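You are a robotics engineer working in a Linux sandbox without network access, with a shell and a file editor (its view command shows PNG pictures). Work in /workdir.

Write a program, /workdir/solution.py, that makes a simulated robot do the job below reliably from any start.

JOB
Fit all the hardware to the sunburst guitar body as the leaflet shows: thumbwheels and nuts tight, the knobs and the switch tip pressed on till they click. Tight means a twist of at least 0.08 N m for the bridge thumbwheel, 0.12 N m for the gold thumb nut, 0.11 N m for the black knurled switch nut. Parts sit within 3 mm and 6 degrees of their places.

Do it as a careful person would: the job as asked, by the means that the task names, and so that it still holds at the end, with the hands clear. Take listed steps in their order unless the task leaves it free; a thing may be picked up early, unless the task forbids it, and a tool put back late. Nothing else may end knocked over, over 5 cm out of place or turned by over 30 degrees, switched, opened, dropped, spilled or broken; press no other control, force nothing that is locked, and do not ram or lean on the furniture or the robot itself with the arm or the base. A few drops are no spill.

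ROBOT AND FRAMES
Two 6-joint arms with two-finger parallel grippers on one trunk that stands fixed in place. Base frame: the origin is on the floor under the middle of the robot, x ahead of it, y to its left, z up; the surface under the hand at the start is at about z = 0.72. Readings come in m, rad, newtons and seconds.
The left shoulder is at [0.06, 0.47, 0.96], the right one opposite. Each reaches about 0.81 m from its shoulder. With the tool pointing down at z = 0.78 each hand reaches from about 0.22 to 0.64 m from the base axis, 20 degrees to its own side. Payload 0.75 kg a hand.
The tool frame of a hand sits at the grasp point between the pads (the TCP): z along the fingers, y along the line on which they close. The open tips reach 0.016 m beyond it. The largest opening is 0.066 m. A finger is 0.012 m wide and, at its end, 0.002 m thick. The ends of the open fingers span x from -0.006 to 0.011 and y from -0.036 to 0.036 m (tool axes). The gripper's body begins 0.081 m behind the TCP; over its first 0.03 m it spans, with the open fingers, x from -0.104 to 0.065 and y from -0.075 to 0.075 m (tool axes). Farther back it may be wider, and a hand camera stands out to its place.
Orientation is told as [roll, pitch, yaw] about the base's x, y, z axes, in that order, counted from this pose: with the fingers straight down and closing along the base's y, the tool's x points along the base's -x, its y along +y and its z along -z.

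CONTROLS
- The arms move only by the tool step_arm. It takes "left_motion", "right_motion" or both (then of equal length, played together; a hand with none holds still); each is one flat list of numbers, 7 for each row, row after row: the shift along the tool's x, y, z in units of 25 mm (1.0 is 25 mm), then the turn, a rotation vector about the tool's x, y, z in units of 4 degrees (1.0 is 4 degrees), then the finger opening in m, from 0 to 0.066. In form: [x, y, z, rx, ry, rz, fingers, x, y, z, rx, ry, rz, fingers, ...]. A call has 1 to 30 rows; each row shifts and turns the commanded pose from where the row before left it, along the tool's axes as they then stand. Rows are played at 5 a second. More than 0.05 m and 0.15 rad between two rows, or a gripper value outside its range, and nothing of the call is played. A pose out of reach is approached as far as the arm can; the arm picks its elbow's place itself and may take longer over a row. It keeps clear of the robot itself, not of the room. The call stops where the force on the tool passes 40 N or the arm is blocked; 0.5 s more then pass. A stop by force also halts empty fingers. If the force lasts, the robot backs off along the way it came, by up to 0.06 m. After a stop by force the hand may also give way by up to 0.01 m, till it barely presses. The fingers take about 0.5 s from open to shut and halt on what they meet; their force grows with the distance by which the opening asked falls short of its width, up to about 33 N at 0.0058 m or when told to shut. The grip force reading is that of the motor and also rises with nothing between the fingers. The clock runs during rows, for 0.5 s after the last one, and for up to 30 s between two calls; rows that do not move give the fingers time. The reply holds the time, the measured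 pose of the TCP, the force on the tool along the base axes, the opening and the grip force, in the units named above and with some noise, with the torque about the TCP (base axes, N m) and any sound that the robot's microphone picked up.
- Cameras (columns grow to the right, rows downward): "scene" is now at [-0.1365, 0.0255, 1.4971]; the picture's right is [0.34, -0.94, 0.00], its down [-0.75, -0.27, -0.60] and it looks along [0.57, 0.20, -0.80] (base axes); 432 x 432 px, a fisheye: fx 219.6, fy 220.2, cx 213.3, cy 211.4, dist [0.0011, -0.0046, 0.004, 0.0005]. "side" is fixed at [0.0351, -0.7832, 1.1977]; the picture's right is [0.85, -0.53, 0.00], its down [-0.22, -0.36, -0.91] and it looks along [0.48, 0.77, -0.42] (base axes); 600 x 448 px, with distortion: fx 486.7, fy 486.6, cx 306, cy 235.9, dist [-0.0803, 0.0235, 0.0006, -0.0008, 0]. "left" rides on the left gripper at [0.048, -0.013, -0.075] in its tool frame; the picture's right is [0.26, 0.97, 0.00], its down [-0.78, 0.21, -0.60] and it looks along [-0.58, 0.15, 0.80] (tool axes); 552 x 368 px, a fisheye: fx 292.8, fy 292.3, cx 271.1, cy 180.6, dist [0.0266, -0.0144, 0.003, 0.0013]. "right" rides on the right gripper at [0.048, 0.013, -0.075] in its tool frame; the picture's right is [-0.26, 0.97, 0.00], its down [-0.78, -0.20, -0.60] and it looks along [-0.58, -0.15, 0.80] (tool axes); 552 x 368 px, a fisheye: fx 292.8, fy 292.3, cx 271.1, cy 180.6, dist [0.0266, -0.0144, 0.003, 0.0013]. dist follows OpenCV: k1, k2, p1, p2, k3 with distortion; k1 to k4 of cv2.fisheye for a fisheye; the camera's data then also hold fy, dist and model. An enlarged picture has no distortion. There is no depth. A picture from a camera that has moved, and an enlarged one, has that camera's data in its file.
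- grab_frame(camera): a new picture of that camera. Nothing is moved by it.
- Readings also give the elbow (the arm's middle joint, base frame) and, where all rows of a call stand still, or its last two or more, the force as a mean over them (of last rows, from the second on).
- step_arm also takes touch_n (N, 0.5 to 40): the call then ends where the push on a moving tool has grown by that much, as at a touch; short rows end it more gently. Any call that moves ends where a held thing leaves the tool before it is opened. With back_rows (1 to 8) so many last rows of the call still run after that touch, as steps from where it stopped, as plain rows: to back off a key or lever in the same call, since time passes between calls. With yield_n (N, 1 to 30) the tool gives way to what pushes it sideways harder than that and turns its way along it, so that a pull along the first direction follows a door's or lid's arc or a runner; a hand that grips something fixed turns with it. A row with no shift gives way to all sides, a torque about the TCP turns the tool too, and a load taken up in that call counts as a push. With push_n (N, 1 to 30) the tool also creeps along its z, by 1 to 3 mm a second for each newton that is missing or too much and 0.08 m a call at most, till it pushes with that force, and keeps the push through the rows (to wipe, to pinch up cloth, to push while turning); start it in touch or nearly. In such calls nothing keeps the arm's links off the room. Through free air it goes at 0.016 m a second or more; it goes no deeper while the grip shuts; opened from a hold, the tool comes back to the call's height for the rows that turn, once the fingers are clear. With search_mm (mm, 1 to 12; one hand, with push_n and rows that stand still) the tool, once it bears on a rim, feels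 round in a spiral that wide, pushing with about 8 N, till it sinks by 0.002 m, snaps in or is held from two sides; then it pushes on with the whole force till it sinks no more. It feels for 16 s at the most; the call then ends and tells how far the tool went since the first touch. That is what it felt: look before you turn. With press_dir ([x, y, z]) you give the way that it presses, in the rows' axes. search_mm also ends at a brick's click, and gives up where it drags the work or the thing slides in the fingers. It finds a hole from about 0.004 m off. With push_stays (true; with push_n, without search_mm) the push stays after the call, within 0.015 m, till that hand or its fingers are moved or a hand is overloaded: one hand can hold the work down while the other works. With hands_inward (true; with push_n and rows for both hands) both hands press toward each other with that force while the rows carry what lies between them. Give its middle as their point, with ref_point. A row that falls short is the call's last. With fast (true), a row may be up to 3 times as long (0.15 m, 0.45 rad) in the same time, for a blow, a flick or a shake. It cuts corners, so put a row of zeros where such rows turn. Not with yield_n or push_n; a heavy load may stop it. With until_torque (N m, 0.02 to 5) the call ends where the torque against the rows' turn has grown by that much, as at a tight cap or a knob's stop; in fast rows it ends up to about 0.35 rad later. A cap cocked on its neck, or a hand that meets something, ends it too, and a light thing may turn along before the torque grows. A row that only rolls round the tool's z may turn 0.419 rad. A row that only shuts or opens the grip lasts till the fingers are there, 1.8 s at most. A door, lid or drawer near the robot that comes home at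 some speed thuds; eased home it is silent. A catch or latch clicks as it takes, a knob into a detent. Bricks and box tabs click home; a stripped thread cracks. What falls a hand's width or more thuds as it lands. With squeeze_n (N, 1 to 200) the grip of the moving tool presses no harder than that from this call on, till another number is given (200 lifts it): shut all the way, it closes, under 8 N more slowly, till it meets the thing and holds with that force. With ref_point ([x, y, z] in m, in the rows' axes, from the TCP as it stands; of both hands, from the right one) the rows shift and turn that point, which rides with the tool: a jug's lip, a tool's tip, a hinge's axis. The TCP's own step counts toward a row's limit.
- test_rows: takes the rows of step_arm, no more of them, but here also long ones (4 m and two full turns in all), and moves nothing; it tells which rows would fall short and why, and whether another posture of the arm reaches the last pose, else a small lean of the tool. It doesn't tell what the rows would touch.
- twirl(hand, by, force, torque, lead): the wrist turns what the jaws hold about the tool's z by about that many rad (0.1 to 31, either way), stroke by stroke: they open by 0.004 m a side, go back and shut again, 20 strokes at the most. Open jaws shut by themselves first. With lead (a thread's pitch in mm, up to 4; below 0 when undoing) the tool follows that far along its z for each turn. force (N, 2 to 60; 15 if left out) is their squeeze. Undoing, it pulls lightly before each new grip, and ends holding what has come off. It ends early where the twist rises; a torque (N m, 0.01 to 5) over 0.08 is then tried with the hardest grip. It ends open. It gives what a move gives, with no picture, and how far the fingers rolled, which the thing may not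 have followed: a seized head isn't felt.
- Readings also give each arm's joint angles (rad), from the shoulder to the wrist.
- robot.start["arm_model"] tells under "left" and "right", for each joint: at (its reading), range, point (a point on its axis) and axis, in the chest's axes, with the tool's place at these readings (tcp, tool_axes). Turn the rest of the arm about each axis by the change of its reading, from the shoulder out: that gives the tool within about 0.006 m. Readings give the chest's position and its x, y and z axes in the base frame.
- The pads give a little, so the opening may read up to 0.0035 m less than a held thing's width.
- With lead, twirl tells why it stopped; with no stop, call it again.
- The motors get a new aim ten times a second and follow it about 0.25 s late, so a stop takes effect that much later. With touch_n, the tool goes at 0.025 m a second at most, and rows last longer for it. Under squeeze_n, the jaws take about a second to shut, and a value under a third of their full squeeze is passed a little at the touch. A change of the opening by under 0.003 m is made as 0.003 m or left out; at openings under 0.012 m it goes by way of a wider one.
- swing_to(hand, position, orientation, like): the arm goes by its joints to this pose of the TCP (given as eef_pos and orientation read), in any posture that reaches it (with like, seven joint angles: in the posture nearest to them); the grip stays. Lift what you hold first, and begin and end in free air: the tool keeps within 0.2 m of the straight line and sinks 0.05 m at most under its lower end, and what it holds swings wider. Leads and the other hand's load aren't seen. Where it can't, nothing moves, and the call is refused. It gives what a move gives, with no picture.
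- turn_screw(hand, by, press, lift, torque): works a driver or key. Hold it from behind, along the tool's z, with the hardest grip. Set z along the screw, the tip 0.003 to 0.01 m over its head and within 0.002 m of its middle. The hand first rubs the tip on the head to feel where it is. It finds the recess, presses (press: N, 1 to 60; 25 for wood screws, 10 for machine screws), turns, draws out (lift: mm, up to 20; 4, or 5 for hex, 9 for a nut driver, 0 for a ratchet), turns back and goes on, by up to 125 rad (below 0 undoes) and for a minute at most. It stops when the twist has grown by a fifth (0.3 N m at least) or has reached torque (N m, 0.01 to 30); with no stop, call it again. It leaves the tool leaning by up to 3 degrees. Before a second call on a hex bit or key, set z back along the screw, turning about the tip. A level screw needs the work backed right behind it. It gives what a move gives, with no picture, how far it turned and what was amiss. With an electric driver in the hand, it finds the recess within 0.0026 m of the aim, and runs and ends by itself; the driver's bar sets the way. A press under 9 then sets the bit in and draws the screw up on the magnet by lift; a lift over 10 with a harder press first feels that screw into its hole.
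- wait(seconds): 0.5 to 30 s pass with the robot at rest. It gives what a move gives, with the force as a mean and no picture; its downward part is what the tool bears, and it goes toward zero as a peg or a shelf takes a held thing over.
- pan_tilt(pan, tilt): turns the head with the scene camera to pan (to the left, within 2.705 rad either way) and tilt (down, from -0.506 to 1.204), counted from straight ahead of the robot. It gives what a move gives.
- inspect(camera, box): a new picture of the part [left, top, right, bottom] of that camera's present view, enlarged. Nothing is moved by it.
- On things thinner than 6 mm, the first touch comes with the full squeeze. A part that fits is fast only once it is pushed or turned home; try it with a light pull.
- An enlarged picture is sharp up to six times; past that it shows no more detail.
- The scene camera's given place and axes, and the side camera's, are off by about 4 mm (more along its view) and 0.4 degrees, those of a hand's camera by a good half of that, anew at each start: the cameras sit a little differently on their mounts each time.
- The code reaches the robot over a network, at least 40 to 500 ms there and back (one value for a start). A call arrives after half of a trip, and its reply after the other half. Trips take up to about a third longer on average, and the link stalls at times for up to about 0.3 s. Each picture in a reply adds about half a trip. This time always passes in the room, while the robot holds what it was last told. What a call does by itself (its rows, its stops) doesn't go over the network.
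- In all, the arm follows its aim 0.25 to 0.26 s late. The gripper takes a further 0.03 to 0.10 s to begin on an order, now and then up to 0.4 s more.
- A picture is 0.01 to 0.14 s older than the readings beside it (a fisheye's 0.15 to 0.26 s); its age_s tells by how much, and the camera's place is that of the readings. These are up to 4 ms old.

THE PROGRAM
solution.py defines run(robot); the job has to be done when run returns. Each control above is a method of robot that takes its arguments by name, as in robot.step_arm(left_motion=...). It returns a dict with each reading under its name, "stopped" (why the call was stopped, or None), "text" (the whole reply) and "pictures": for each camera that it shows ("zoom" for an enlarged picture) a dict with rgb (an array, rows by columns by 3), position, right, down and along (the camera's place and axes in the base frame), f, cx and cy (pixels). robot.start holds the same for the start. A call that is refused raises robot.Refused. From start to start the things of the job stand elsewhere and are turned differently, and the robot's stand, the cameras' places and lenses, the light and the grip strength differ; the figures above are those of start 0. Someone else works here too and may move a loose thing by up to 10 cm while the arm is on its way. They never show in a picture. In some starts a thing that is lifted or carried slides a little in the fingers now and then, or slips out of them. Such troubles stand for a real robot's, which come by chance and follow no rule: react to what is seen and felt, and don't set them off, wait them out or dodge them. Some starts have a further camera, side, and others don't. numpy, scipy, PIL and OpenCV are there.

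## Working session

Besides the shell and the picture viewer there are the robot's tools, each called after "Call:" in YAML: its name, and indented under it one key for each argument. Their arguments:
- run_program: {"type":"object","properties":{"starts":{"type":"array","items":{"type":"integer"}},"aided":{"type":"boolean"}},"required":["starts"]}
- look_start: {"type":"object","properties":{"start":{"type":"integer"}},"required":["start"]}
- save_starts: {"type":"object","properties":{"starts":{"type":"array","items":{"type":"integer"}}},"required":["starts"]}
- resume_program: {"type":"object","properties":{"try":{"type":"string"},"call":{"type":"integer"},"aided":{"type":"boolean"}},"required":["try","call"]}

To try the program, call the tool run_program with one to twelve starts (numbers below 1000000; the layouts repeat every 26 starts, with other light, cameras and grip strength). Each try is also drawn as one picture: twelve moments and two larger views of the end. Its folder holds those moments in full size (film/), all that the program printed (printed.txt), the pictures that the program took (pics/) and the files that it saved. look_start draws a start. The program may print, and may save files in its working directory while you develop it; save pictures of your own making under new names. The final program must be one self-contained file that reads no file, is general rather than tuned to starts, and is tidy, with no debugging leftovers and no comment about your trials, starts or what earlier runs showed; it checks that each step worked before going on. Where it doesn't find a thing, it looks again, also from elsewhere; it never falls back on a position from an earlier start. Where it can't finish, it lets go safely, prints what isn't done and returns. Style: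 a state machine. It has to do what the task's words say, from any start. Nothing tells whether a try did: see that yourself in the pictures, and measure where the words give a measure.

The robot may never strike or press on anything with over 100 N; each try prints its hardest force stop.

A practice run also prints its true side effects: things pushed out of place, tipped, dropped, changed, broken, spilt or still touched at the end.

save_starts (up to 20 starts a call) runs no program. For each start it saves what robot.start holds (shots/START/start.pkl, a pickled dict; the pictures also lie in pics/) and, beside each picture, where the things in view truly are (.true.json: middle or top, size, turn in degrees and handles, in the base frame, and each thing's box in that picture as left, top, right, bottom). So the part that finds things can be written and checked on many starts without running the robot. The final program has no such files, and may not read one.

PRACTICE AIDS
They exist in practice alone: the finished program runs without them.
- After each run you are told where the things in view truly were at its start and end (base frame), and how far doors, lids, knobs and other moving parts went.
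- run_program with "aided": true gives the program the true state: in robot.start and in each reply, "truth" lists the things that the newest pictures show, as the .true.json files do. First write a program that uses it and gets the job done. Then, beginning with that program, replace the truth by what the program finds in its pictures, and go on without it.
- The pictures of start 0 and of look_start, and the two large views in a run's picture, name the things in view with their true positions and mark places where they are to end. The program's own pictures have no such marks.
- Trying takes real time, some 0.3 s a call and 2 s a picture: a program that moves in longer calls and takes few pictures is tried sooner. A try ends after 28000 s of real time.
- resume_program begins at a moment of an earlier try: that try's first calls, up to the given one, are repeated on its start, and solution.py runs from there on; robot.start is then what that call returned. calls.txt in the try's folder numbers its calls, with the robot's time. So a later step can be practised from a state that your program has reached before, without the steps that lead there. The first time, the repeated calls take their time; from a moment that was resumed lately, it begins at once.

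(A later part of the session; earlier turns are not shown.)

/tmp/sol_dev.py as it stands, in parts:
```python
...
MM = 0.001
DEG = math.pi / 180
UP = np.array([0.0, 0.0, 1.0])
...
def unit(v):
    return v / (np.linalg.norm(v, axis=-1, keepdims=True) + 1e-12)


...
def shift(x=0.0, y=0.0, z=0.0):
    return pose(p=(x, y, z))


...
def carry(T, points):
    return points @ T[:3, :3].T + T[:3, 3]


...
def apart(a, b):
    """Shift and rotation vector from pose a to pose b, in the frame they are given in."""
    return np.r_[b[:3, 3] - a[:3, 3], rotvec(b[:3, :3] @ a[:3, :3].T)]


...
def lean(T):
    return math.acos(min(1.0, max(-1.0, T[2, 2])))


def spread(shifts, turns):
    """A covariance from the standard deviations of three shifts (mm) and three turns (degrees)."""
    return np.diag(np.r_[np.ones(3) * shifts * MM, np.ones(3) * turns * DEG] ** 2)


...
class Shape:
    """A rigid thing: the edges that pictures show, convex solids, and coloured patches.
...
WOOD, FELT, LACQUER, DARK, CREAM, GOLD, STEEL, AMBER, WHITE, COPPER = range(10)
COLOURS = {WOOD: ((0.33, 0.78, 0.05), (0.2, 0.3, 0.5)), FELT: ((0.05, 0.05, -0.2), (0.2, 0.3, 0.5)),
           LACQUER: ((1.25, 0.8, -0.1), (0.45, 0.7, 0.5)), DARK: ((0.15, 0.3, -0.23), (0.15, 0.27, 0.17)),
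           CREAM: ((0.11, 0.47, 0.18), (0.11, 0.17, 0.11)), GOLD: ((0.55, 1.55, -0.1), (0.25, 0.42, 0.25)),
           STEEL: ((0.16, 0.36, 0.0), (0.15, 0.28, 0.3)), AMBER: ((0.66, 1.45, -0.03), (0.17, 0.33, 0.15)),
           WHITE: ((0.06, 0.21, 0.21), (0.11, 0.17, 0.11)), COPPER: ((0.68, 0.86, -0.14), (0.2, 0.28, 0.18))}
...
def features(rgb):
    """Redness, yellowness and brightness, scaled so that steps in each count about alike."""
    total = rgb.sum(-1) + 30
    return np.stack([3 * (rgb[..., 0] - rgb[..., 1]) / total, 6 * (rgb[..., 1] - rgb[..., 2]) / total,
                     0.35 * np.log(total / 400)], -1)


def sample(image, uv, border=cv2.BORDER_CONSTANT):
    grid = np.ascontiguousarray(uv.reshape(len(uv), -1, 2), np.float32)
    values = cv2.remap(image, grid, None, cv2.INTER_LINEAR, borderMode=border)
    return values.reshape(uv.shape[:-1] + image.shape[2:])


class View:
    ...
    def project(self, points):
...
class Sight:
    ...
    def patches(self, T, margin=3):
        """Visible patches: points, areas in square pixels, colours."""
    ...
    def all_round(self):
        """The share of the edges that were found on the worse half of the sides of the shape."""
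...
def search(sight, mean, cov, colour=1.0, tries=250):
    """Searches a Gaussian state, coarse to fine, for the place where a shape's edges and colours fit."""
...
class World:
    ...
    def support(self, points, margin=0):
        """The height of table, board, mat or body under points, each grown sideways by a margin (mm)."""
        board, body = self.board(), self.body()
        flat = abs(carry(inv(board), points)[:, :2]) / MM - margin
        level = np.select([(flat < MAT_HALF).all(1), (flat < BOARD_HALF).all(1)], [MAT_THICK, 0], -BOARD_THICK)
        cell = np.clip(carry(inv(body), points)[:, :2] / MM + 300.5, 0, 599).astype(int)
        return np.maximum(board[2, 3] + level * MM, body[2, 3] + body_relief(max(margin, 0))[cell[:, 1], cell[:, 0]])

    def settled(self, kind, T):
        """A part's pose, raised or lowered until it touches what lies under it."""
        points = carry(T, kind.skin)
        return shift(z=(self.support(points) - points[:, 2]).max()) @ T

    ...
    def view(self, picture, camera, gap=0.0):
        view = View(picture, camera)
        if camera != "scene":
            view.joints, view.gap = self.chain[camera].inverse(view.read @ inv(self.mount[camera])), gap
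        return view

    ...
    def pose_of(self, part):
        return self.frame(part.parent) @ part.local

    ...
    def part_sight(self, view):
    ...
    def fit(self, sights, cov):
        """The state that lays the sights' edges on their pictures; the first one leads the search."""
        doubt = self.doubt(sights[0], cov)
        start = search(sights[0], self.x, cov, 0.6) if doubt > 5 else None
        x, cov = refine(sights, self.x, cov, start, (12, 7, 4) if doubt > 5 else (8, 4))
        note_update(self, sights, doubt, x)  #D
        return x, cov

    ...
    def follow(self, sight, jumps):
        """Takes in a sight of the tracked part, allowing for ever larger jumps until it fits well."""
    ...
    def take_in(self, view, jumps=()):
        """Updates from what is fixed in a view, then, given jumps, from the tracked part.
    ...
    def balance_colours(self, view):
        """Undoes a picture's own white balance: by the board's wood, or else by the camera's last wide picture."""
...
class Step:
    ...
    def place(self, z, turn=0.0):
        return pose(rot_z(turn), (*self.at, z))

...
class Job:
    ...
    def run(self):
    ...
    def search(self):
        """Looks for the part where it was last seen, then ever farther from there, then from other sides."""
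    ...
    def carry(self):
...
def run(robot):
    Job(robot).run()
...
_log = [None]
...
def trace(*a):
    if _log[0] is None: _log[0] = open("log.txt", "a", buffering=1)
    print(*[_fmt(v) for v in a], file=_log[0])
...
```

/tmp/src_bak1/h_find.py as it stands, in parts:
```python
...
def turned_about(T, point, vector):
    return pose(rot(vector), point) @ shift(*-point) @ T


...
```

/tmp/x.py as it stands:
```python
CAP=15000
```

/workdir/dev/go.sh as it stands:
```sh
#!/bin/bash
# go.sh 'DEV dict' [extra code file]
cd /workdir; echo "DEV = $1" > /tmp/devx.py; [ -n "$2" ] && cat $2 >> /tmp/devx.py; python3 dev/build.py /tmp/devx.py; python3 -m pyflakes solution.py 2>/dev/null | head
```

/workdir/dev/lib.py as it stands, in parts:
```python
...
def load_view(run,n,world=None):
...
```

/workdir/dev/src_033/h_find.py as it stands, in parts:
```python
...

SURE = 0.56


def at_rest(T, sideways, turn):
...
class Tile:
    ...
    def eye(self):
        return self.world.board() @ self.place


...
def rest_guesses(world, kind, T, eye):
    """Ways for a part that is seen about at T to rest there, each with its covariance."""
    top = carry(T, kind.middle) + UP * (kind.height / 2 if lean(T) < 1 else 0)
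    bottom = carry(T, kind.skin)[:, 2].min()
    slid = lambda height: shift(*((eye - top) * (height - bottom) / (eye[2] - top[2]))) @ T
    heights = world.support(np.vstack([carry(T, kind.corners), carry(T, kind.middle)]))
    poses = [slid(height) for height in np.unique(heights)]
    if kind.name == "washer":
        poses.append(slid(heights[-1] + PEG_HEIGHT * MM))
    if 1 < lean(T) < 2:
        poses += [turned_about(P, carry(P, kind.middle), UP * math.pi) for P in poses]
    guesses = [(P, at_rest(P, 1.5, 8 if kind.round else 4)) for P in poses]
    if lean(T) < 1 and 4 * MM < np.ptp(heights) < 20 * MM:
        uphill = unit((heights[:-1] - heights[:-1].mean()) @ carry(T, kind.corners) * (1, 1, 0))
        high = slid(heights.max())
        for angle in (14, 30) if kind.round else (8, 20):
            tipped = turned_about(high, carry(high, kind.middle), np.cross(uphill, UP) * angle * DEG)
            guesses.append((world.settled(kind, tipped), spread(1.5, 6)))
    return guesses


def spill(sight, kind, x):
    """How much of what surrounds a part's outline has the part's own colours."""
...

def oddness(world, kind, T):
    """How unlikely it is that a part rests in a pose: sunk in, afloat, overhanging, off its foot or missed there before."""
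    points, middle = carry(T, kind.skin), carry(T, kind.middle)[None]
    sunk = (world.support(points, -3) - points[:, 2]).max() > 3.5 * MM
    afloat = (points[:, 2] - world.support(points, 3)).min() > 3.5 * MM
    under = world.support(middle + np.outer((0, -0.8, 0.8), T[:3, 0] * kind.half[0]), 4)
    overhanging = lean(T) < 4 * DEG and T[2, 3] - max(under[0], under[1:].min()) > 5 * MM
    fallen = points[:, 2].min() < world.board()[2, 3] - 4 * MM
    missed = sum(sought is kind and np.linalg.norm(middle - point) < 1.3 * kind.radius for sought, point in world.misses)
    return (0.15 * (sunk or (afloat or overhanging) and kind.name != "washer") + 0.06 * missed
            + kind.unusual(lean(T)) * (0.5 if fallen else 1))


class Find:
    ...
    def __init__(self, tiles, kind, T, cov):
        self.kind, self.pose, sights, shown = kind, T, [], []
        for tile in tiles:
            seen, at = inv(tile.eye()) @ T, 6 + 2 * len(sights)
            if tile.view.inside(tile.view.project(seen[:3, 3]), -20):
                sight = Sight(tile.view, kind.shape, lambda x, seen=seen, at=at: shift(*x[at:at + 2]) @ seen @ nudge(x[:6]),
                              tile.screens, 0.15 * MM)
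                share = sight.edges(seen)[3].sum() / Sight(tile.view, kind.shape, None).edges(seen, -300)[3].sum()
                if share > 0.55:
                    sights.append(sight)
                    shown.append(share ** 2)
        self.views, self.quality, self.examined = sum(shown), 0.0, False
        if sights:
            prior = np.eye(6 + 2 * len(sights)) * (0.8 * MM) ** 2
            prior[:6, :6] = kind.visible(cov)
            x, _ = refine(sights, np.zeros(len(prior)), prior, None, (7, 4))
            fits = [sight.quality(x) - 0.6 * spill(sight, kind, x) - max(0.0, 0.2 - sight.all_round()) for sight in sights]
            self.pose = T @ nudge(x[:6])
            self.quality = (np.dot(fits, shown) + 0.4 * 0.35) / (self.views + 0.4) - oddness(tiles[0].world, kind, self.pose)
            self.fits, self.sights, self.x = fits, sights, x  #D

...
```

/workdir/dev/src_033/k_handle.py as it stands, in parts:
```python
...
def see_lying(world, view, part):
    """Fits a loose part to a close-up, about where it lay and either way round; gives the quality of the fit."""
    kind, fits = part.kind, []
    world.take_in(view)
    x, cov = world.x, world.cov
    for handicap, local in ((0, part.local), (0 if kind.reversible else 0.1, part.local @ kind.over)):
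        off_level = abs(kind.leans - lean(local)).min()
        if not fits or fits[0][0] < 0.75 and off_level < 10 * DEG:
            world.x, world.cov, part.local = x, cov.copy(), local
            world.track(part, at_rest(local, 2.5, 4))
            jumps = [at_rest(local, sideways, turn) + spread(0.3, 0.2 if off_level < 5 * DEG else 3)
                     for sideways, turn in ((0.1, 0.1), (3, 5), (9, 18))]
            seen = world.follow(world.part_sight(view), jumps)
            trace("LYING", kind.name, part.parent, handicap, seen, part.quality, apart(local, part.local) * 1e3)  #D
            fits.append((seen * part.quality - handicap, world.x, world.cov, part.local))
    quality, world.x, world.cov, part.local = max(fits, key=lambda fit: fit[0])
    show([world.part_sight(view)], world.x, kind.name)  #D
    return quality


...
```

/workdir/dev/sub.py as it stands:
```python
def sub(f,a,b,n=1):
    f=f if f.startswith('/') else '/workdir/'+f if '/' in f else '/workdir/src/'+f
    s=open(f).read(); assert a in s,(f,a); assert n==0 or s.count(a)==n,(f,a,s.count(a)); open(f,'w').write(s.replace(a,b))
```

View /tmp/033_start165.png

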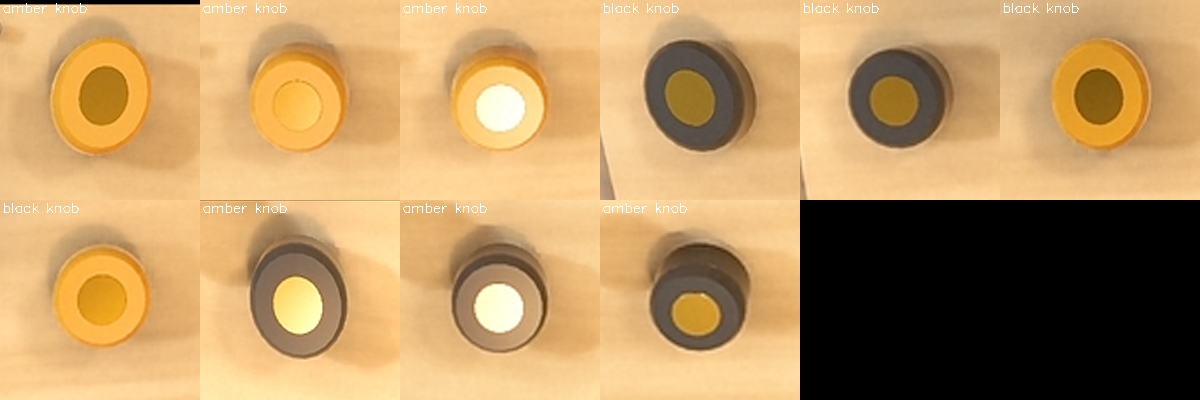

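```bash
cd /workdir; cat > /tmp/e1.py <<'E'
exec(open('/workdir/dev/sub.py').read())
sub('h_find.py','''def oddness(world, kind, T):''','''def miscoloured(sight, kind, x):
    """How much more a knob's colour is like that of the other pair of knobs than like its own."""
    if kind.name not in KNOB_COLOURS:
        return 0.0
    spots, area, colours = sight.patches(sight.place(x))
    painted = colours == KNOB_COLOURS[kind.name][0]
    if not painted.any():
        return 0.0
    own, other = (np.array(COLOURS[colour][0]) for colour in KNOB_COLOURS[kind.name])
    f = features(sample(sight.view.smooth, sight.view.project(spots[painted])))
    toward = np.average(np.clip((f - own) @ (other - own) / np.sum((other - own) ** 2), 0, 1), weights=area[painted])
    sight.toward = toward  #D
    return max(0.0, toward - 0.45)


def oddness(world, kind, T):''')
sub('h_find.py','''SURE = 0.56
''','''SURE = 0.56
KNOB_COLOURS = {"black knob": (DARK, AMBER), "amber knob": (AMBER, DARK)}
''')
sub('h_find.py','''            fits = [sight.quality(x) - 0.6 * spill(sight, kind, x) - max(0.0, 0.2 - sight.all_round()) for sight in sights]
''','''            fits = [sight.quality(x) - 0.6 * spill(sight, kind, x) - miscoloured(sight, kind, x)
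                    - max(0.0, 0.2 - sight.all_round()) for sight in sights]
''')
sub('h_find.py','''    if lean(T) < 1 and 4 * MM < np.ptp(heights) < 20 * MM:
        uphill = unit((heights[:-1] - heights[:-1].mean()) @ carry(T, kind.corners) * (1, 1, 0))
        high = slid(heights.max())
        for angle in (14, 30) if kind.round else (8, 20):
            tipped = turned_about(high, carry(high, kind.middle), np.cross(uphill, UP) * angle * DEG)
            guesses.append((world.settled(kind, tipped), spread(1.5, 6)))
    return guesses
''','''    ring = carry(T, kind.corners * (1.6 if kind.round else 1))
    heights = world.support(ring)
    if lean(T) < 1 and 4 * MM < np.ptp(heights) < 20 * MM:
        uphill = unit((heights - heights.mean()) @ ring * (1, 1, 0))
        for angle in (12, 22, 32) if kind.round else (8, 20):
            tipped = turned_about(T, top, np.cross(uphill, UP) * angle * DEG)
            for _ in range(2):
                tipped = shift(*((eye - top) * (world.settled(kind, tipped) - tipped)[2, 3] / (eye[2] - top[2]))) @ tipped
            guesses.append((world.settled(kind, tipped), spread(1.5, 6)))
    return guesses
''')
sub('k_handle.py','''            seen = world.follow(world.part_sight(view), jumps)
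            trace("LYING", kind.name, part.parent, handicap, seen, part.quality, apart(local, part.local) * 1e3)  #D
            fits.append((seen * part.quality - handicap, world.x, world.cov, part.local))
''','''            sight = world.part_sight(view)
            seen = world.follow(sight, jumps + [spread(3, 14)] * by_an_edge)
            quality = seen * part.quality - miscoloured(sight, kind, world.x)
            trace("LYING", kind.name, part.parent, handicap, seen, part.quality, quality, apart(local, part.local) * 1e3, "edge", by_an_edge, "toward", getattr(sight, "toward", 0.0))  #D
            fits.append((quality - handicap, world.x, world.cov, part.local))
''')
sub('k_handle.py','''    """Fits a loose part to a close-up, about where it lay and either way round; gives the quality of the fit."""
    kind, fits = part.kind, []
    world.take_in(view)
    x, cov = world.x, world.cov
''','''    """Fits a loose part to a close-up: about where it lay, either way round, or tipped off an edge. Gives the quality."""
    kind, fits = part.kind, []
    world.take_in(view)
    x, cov = world.x, world.cov
    by_an_edge = int(np.ptp(world.support(carry(world.pose_of(part), kind.corners * 1.6))) > 4 * MM and kind.round)
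''')
E
python3 /tmp/e1.py
cat > /tmp/r2.py <<'E'
exec(open('/workdir/dev/lib.py').read())
from multiprocessing import Pool
import io,re
def picks(run):
    pic=0; out=[]
    for l in open(f'/workdir/runs/{run}/log.txt'):
        if l.startswith('picture'): pic=int(l.split()[1])
        if l.startswith('PLAN') and 'from' in l: plan=l
        if l.startswith('LYING') and (not out or out[-1][0]!=pic):
            name=re.match(r'PLAN (.*?) (left|right) from',plan).group(1); xyz=np.array(re.search(r'\[(.*?)\]',plan).group(1).split(),float)*MM
            out.append((pic,name,xyz,l))
    return out
def one(run):
    res=[]; k=0
    for pic,name,xyz,l in picks(run):
        if 'knob' not in name: continue
        k+=1
        if k>9: break
        v,w=load_view(run,pic); w.wide[v.camera]=load_view(run,pic-1)[0]; w.balance_colours(w.wide[v.camera])
        part=min((p for p in w.parts if p.kind.name==name),key=lambda p:np.linalg.norm(p.local[:3,3]-xyz))
        w.hardware=Shape() if not hasattr(w,'hardware') else w.hardware
        _log[0]=io.StringIO(); v.number=pic
        q=see_lying(w,v,part); t=[x for x in _log[0].getvalue().split('\n') if x.startswith('LYING')][0]
        res.append('%s%s %.2f/%s%s'%(name[0],part.parent[2],q,t.split()[-1][:4],' lean%d p%d'%(lean(part.local)/DEG,pic) if lean(part.local)>.15 or q<.55 else ''))
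    print(run[9:],'; '.join(res),flush=True)
os.makedirs('/tmp/w',exist_ok=True); os.chdir('/tmp/w')
Pool(2).map(one,sorted(r for r in os.listdir('/workdir/runs') if r.startswith(sys.argv[1])),1)
E
time python3 /tmp/r2.py 033
```

```text
158 aa 0.94/0.04; aa -0.13/0.58 lean1 p416; aa 0.97/0.09; ba 0.71/0.06; ba 0.77/0.17
159 aa 0.85/0.20; ad 0.88/0.00; aa 1.00/0.10; ad 0.89/0.00; ba 0.81/0.07; bd 0.77/0.01; ba 0.81/0.09; bd 0.83/0.01
160 aa 1.01/0.04; aa 0.83/0.03 lean26 p554; ba 0.81/0.09; ba 0.58/0.07 lean85 p592
161 aa 0.93/0.09; aa 1.07/0.05; ad 0.98/0.02; ba 0.82/0.14; ba 0.68/0.13; bd 0.89/0.02
163 aa 0.88/0.14; aa 0.73/0.24; ba 0.82/0.15; ba 0.70/0.21
164 aa 1.03/0.06; aa 0.82/0.03 lean26 p416; ad 0.90/0.09; ba 0.85/0.08; ba 0.81/0.13; bd 0.89/0.03
162 aa 1.05/0.05; ad 0.99/0.01; aa 1.05/0.04; ad 0.98/0.02; ba 0.87/0.13; bd 0.93/0.02; ba 0.54/0.01 lean25 p482; ba 0.50/0.00 lean24 p492; ba 0.42/0.10 lean22 p540
165 aa 0.94/0.07; aa 0.10/0.87 lean0 p424; ad 0.26/0.90 lean0 p431; aa 0.69/0.39; ad 0.75/0.13; aa 0.96/0.05; aa 0.97/0.05; ba 0.80/0.18
166 aa 0.96/0.07; ad 0.74/0.01; aa 0.74/0.14 lean90 p388; aa 0.73/0.16 lean89 p395; ad 0.98/0.00; ba 0.84/0.13; bd 0.82/0.03; ba 0.76/0.12; bd 0.86/0.03
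167 aa 0.87/0.08; aa 0.98/0.12; ad 0.71/0.24; ba 0.81/0.17; ba 0.80/0.14; bd 0.92/0.05
168 aa 0.78/0.28; aa 1.04/0.05; ad 0.92/0.01; ba 0.85/0.08; ba 0.66/0.11 lean86 p487
169 aa 0.99/0.07; aa 1.01/0.06; ad 0.91/0.10; ba 0.78/0.19; ba 0.74/0.15; bd 0.89/0.03
real	0m14.478s
user	0m25.717s
sys	0m0.551s
```

```bash
cd /workdir; grep -A3 "^picture 416 " runs/033_start158/log.txt | cut -c1-150; grep -A12 "^picture 416 " runs/033_start158/log.txt | grep "^LYING\|^STATE" | cut -c1-120; ls dev; time python3 dev/det.py 033 2>&1 | cut -c1-200
```

```text
picture 416 right 1267 
  update 416 doubt 35.9 part 0.00/1329 by [ 0.2 -0.2 -0. ] [-0. -0.  0.]
  update 416 doubt 55.4 part 0.00/1329 by [ 0.2 -0.2 -0. ] [-0. -0.  0.]
  update 416 doubt 132 part 0.00/1329 by [ 0.2 -0.2 -0. ] [0. 0. 0.]
LYING amber knob board 0 False -0.159 [0. 0. 0. 0. 0. 0.]
LYING amber knob board 0.1 False 0 [0. 0. 0. 0. 0. 0.]
STATE SEARCH amber knob tries 2 real 6260 cpu 141 pic 416
ba0.py
base0.py
build.py
cam.py
det.py
dete.py
exp.py
exp2.py
exp3.py
exp4.py
go.sh
hits.py
hooks.py
j1.py
j2.py
j3.py
j4.py
kfit.py
kin.py
lag.py
lg.sh
lib.py
mk.sh
mont.py
mstat.py
plan.py
sel.pkl
shapefit.py
src_033
sub.py
sum.py
tips.py
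v.py
v0.py
x4.py
033_start158 20 30 31 s 0 20
033_start159 20 25 39 s 1 41
033_start160 20 33 46 s 1 26
033_start161 20 30 43 s 1 28
033_start162 20 30 32 s 0 20
033_start163 20 33 34 s 0 20
033_start164 20 31 32 s 0 20
033_start165 20 32 34 s 0 20 copper coil [-2.  0.  3.] 4/0 q0.75;
033_start166 20 29 40 s 1 30
033_start167 20 35 36 s 0 20
033_start169 20 32 51 s 1 45 coil cover [-1.  3. -2.] 12/0 q0.8;
033_start168 20 33 71 s 3 79
pickup ring   good [0.83 0.88 0.93] bad any 0.00 free 0.00
cream pickup  good [0.65 0.69 0.73] bad any 0.00 free 0.00
black pickup  good [0.61 0.65 0.71] bad any 0.00 free 0.00
tailpiece     good [0.77 0.78 0.83] bad any 0.00 free 0.00
coil cover    good [0.8  0.87 0.99] bad any 0.00 free 0.00
copper coil   good [0.75 0.78 0.81] bad any 0.00 free 0.00
bridge        good [0.54 0.58 0.62] bad any 0.42 free 0.00
washer        good [0.89 1.01 1.06] bad any 0.00 free 0.00
black knob    good [0.52 0.68 0.76] bad any 0.65 free 0.33
amber knob    good [0.74 0.83 0.9 ] bad any 0.00 free 0.00
jack          good [0.55 0.62 0.64] bad any 0.38 free 0.32
thumb nut     good [0.68 0.75 0.8 ] bad any 0.00 free 0.00
switch nut    good [0.56 0.67 0.71] bad any 0.00 free 0.00
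thumbwheel    good [0.72 0.77 0.81] bad any 0.00 free 0.00
switch tip    good [0.7  0.74 0.8 ] bad any 0.00 free 0.00
real	4m13.216s
user	8m1.855s
sys	0m1.180s
```

```bash
cd /workdir; for s in 165 169; do grep -m1 "^STOCK" runs/033_start$s/log.txt | cut -c1-400; grep "^PLAN co" runs/033_start$s/log.txt | cut -c1-120; done; for s in 158 159 160 161 162 163 164 165 166 167 168 169; do grep -m1 "^STOCK" runs/033_start$s/log.txt | cut -c1-330; done
```

```text
STOCK 20 switch tip boa [-186 -362   -4] 89 q0.81; black pickup boa [-54 293   0] 0 q0.61; amber knob boa [  24 -374    0] 0 q0.59; switch nut boa [   8 -295    0] 0 q0.56
PLAN copper coil left from board [-142.5  282.9    2.7] lean 2.3 cost 0.566 17.2 tilt 20 exact True skew 0 gap 27.6 arc 
PLAN copper coil right from body [-100.   20.    0.] lean 0 cost 3.13 11.6 tilt 35 exact True skew 0 gap 27.6 arc 0
PLAN coil cover left from board [-155.8  398.9   -0.1] lean 0.929 cost 1.3 20.4 tilt 28 exact True skew 0 gap 33.3 arc 0
PLAN coil cover right from body [-70. -10.   0.] lean 0 cost 2.34 12.3 tilt 34 exact True skew 0 gap 33.3 arc 0
STOCK 20 coil cover boa [-137  419   -1] 13 q0.90; switch tip boa [  21 -277    5] 90 q0.79; jack boa [ -56 -451   -2] 76 q0.56
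PLAN copper coil left from board [-152.6  313.5    0.4] lean 0.615 cost 0.0982 7.7 tilt 8 exact True skew 0 gap 27.6 arc
PLAN copper coil right from body [-100.   20.    0.] lean 0 cost 0.952 4.03 tilt 22 exact True skew 0 gap 27.6 arc 0
PLAN coil cover left from board [-139.2  416.5    0.9] lean 0.561 cost 0.965 8.87 tilt 8 exact True skew 0 gap 33.3 arc 
PLAN coil cover right from body [-100.   10.    0.] lean 0 cost 1.36 4.53 tilt 22 exact True skew 0 gap 33.3 arc 0
STOCK 20 switch tip boa [  53 -255    5] 89 q0.71
STOCK 20 switch tip boa [-146 -329    5] 89 q0.95; jack boa [ -57 -400    0] 0 q0.55
STOCK 20 amber knob boa [-179 -274   -4] 32 q0.93; bridge boa [  48 -287    0] 1 q0.61; switch tip boa [-139 -296    5] 89 q0.80; black knob boa [-181 -325    3] 87 q0.56
STOCK 20 switch tip boa [-103 -328    5] 89 q0.90; bridge boa [  95 -310    1] 0 q0.59; black knob boa [  85 -271    0] 0 q0.52
STOCK 20 switch tip boa [ 134 -279    5] 89 q0.87; bridge boa [  95 -310    0] 0 q0.58; black knob boa [-189 -381   -9] 2 q0.48
STOCK 20 switch tip boa [ -53 -356    5] 89 q0.74
STOCK 20 amber knob boa [-181 -271   -4] 30 q0.90; switch tip boa [ -24 -343    5] 90 q0.75
STOCK 20 switch tip boa [-186 -362   -4] 89 q0.81; black pickup boa [-54 293   0] 0 q0.61; amber knob boa [  24 -374    0] 0 q0.59; switch nut boa [   8 -295    0] 0 q0.56
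STOCK 20 coil cover boa [-159  309    1] 7 q1.02; switch tip boa [ 135 -293    5] 89 q0.84; bridge boa [  58 -332    0] 0 q0.60; amber knob boa [-189 -268    3] 89 q0.73
STOCK 20 bridge boa [  40 -302    0] 1 q0.57; switch tip boa [  81 -315    5] 89 q0.72
STOCK 20 switch tip boa [  12 -382    5] 89 q0.90; black knob boa [ -54 -457    3] 86 q0.73; jack boa [  13 -451   -2] 78 q0.63; bridge boa [ 134 -288    0] 0 q0.54
STOCK 20 coil cover boa [-137  419   -1] 13 q0.90; switch tip boa [  21 -277    5] 90 q0.79; jack boa [ -56 -451   -2] 76 q0.56
```

View /tmp/m1.png

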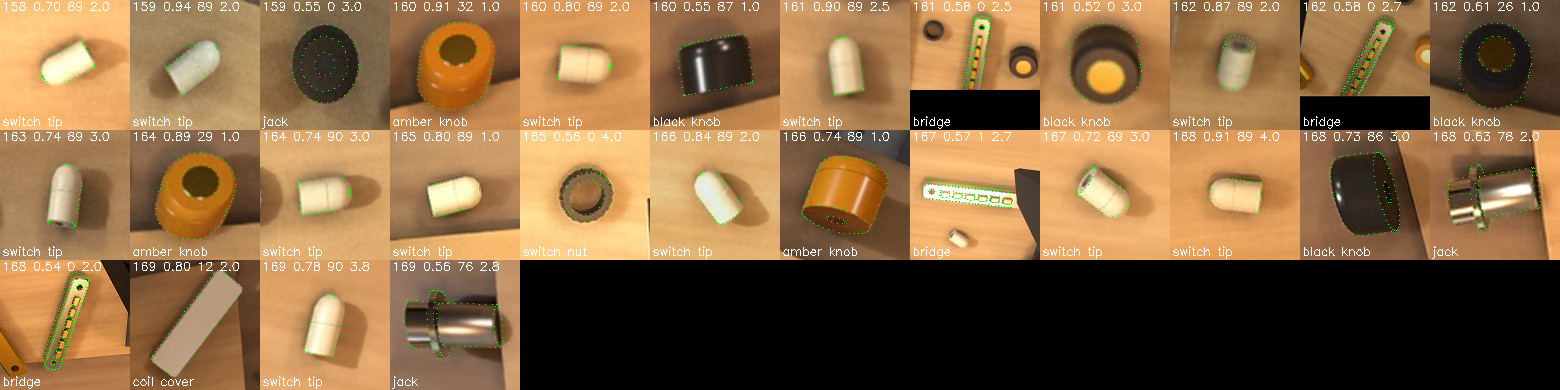

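```bash
cd /workdir; cat > /tmp/tl.py <<'E'
import re,sys
for s in (158,159,161,163,162,165):
    t=0; last=(0,0); out=[]
    for l in open('/workdir/runs/033_start%d/log.txt'%s):
        m=re.match(r'[LR] t ([\d.e+]+) ',l)
        if m: t=float(m.group(1))
        if l.startswith('STATE NEXT'):
            r=float(l.split('real')[1].split()[0]); name=l[11:].split(' tries')[0]
            out.append('%s %d/%d'%((name or 'survey')[:2]+(name.split()[-1][:1] if name else ''),r-last[0],t-last[1])); last=(r,t)
    print(s,'real',last[0],'sim',last[1],' '.join(out))
E
python3 /tmp/tl.py
```

```text
158 real 8667.0 sim 2600.0 su 342/110 tht 814/216 tht 779/272 tat 231/93 brb 185/89 thn 1220/309 thn 1220/317 blp 129/55 coc 278/113 crp 165/89 pir 109/52 pir 210/83 coc 287/96 amk 272/56 amk 325/77 blk 260/56 blk 250/59 jaj 145/46 waw 87/33 swn 1026/273 swt 333/106
159 real 8868.0 sim 2612.0 su 362/99 tht 907/238 tht 633/199 tat 191/82 brb 180/76 thn 1269/302 thn 1080/294 blp 160/69 coc 87/33 crp 102/40 pir 94/38 pir 96/35 coc 106/35 amk 246/103 amk 322/88 blk 391/97 blk 331/88 jaj 279/90 waw 265/76 swn 1540/428 swt 227/101
161 real 8998.0 sim 2673.0 su 299/109 tht 855/236 tht 718/218 tat 195/84 brb 204/84 thn 1313/323 thn 1155/325 blp 94/35 coc 126/54 crp 180/92 pir 117/49 pir 159/78 coc 121/52 amk 281/73 amk 323/82 blk 313/61 blk 314/84 jaj 336/100 waw 125/40 swn 1468/367 swt 302/127
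163 real 9320.0 sim 2868.0 su 322/124 tht 936/272 tht 756/242 tat 234/99 brb 247/97 thn 1365/343 thn 1138/346 blp 114/46 coc 198/95 crp 229/106 pir 195/58 pir 301/92 coc 228/62 amk 339/75 amk 310/66 blk 327/72 blk 194/74 jaj 233/91 waw 232/67 swn 1144/324 swt 278/117
162 real 12472.0 sim 4963.0 su 364/116 tht 901/247 tht 654/234 tat 215/89 brb 195/94 thn 1361/353 thn 1117/351 blp 116/49 coc 298/128 crp 102/48 pir 96/49 pir 104/47 coc 183/45 amk 447/117 amk 360/105 blk 356/111 blk 3290/1876 jaj 157/97 waw 75/45 swn 1692/572 swt 389/190
165 real 14193.0 sim 4512.0 su 278/104 tht 857/249 tht 861/271 tat 207/81 brb 191/81 thn 1281/306 thn 1117/325 blp 171/64 coc 226/97 crp 167/84 pir 106/47 pir 167/75 coc 294/89 amk 275/50 amk 5051/1461 blk 168/76 blk 667/383 jaj 168/100 waw 77/37 swn 1592/430 swt 272/102
```

```bash
cd /workdir; echo "CAP=2300" > /tmp/x.py; dev/go.sh '{**{n:[12,13,14,15] for n in (188,214,191,217,186,190,176,178,179,181,173)},177:[0,1]}' /tmp/x.py; tail -3 solution.py; for r in 024 025 026 021; do ls runs | grep "^$r" | sed 's/.*start//' | awk '{printf "%d ", $1%26}'; echo; done; (nohup sh -c 'sleep 420; nice -n 19 python3 dev/det.py 026 > /tmp/det026.txt 2>&1; nice -n 19 python3 dev/det.py 025 > /tmp/det025.txt 2>&1' >/dev/null 2>&1 &)
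```

```text
2812 lines

DEV = {**{n:[12,13,14,15] for n in (188,214,191,217,186,190,176,178,179,181,173)},177:[0,1]}
CAP=2300
2 3 4 6 7 8 9 10 11 12 13 4 
2 3 4 6 7 8 9 10 11 12 3 4 
2 3 4 6 7 8 9 10 11 12 13 3 
2 3 4 6 7 9 10 11 12 13 4 9 
```

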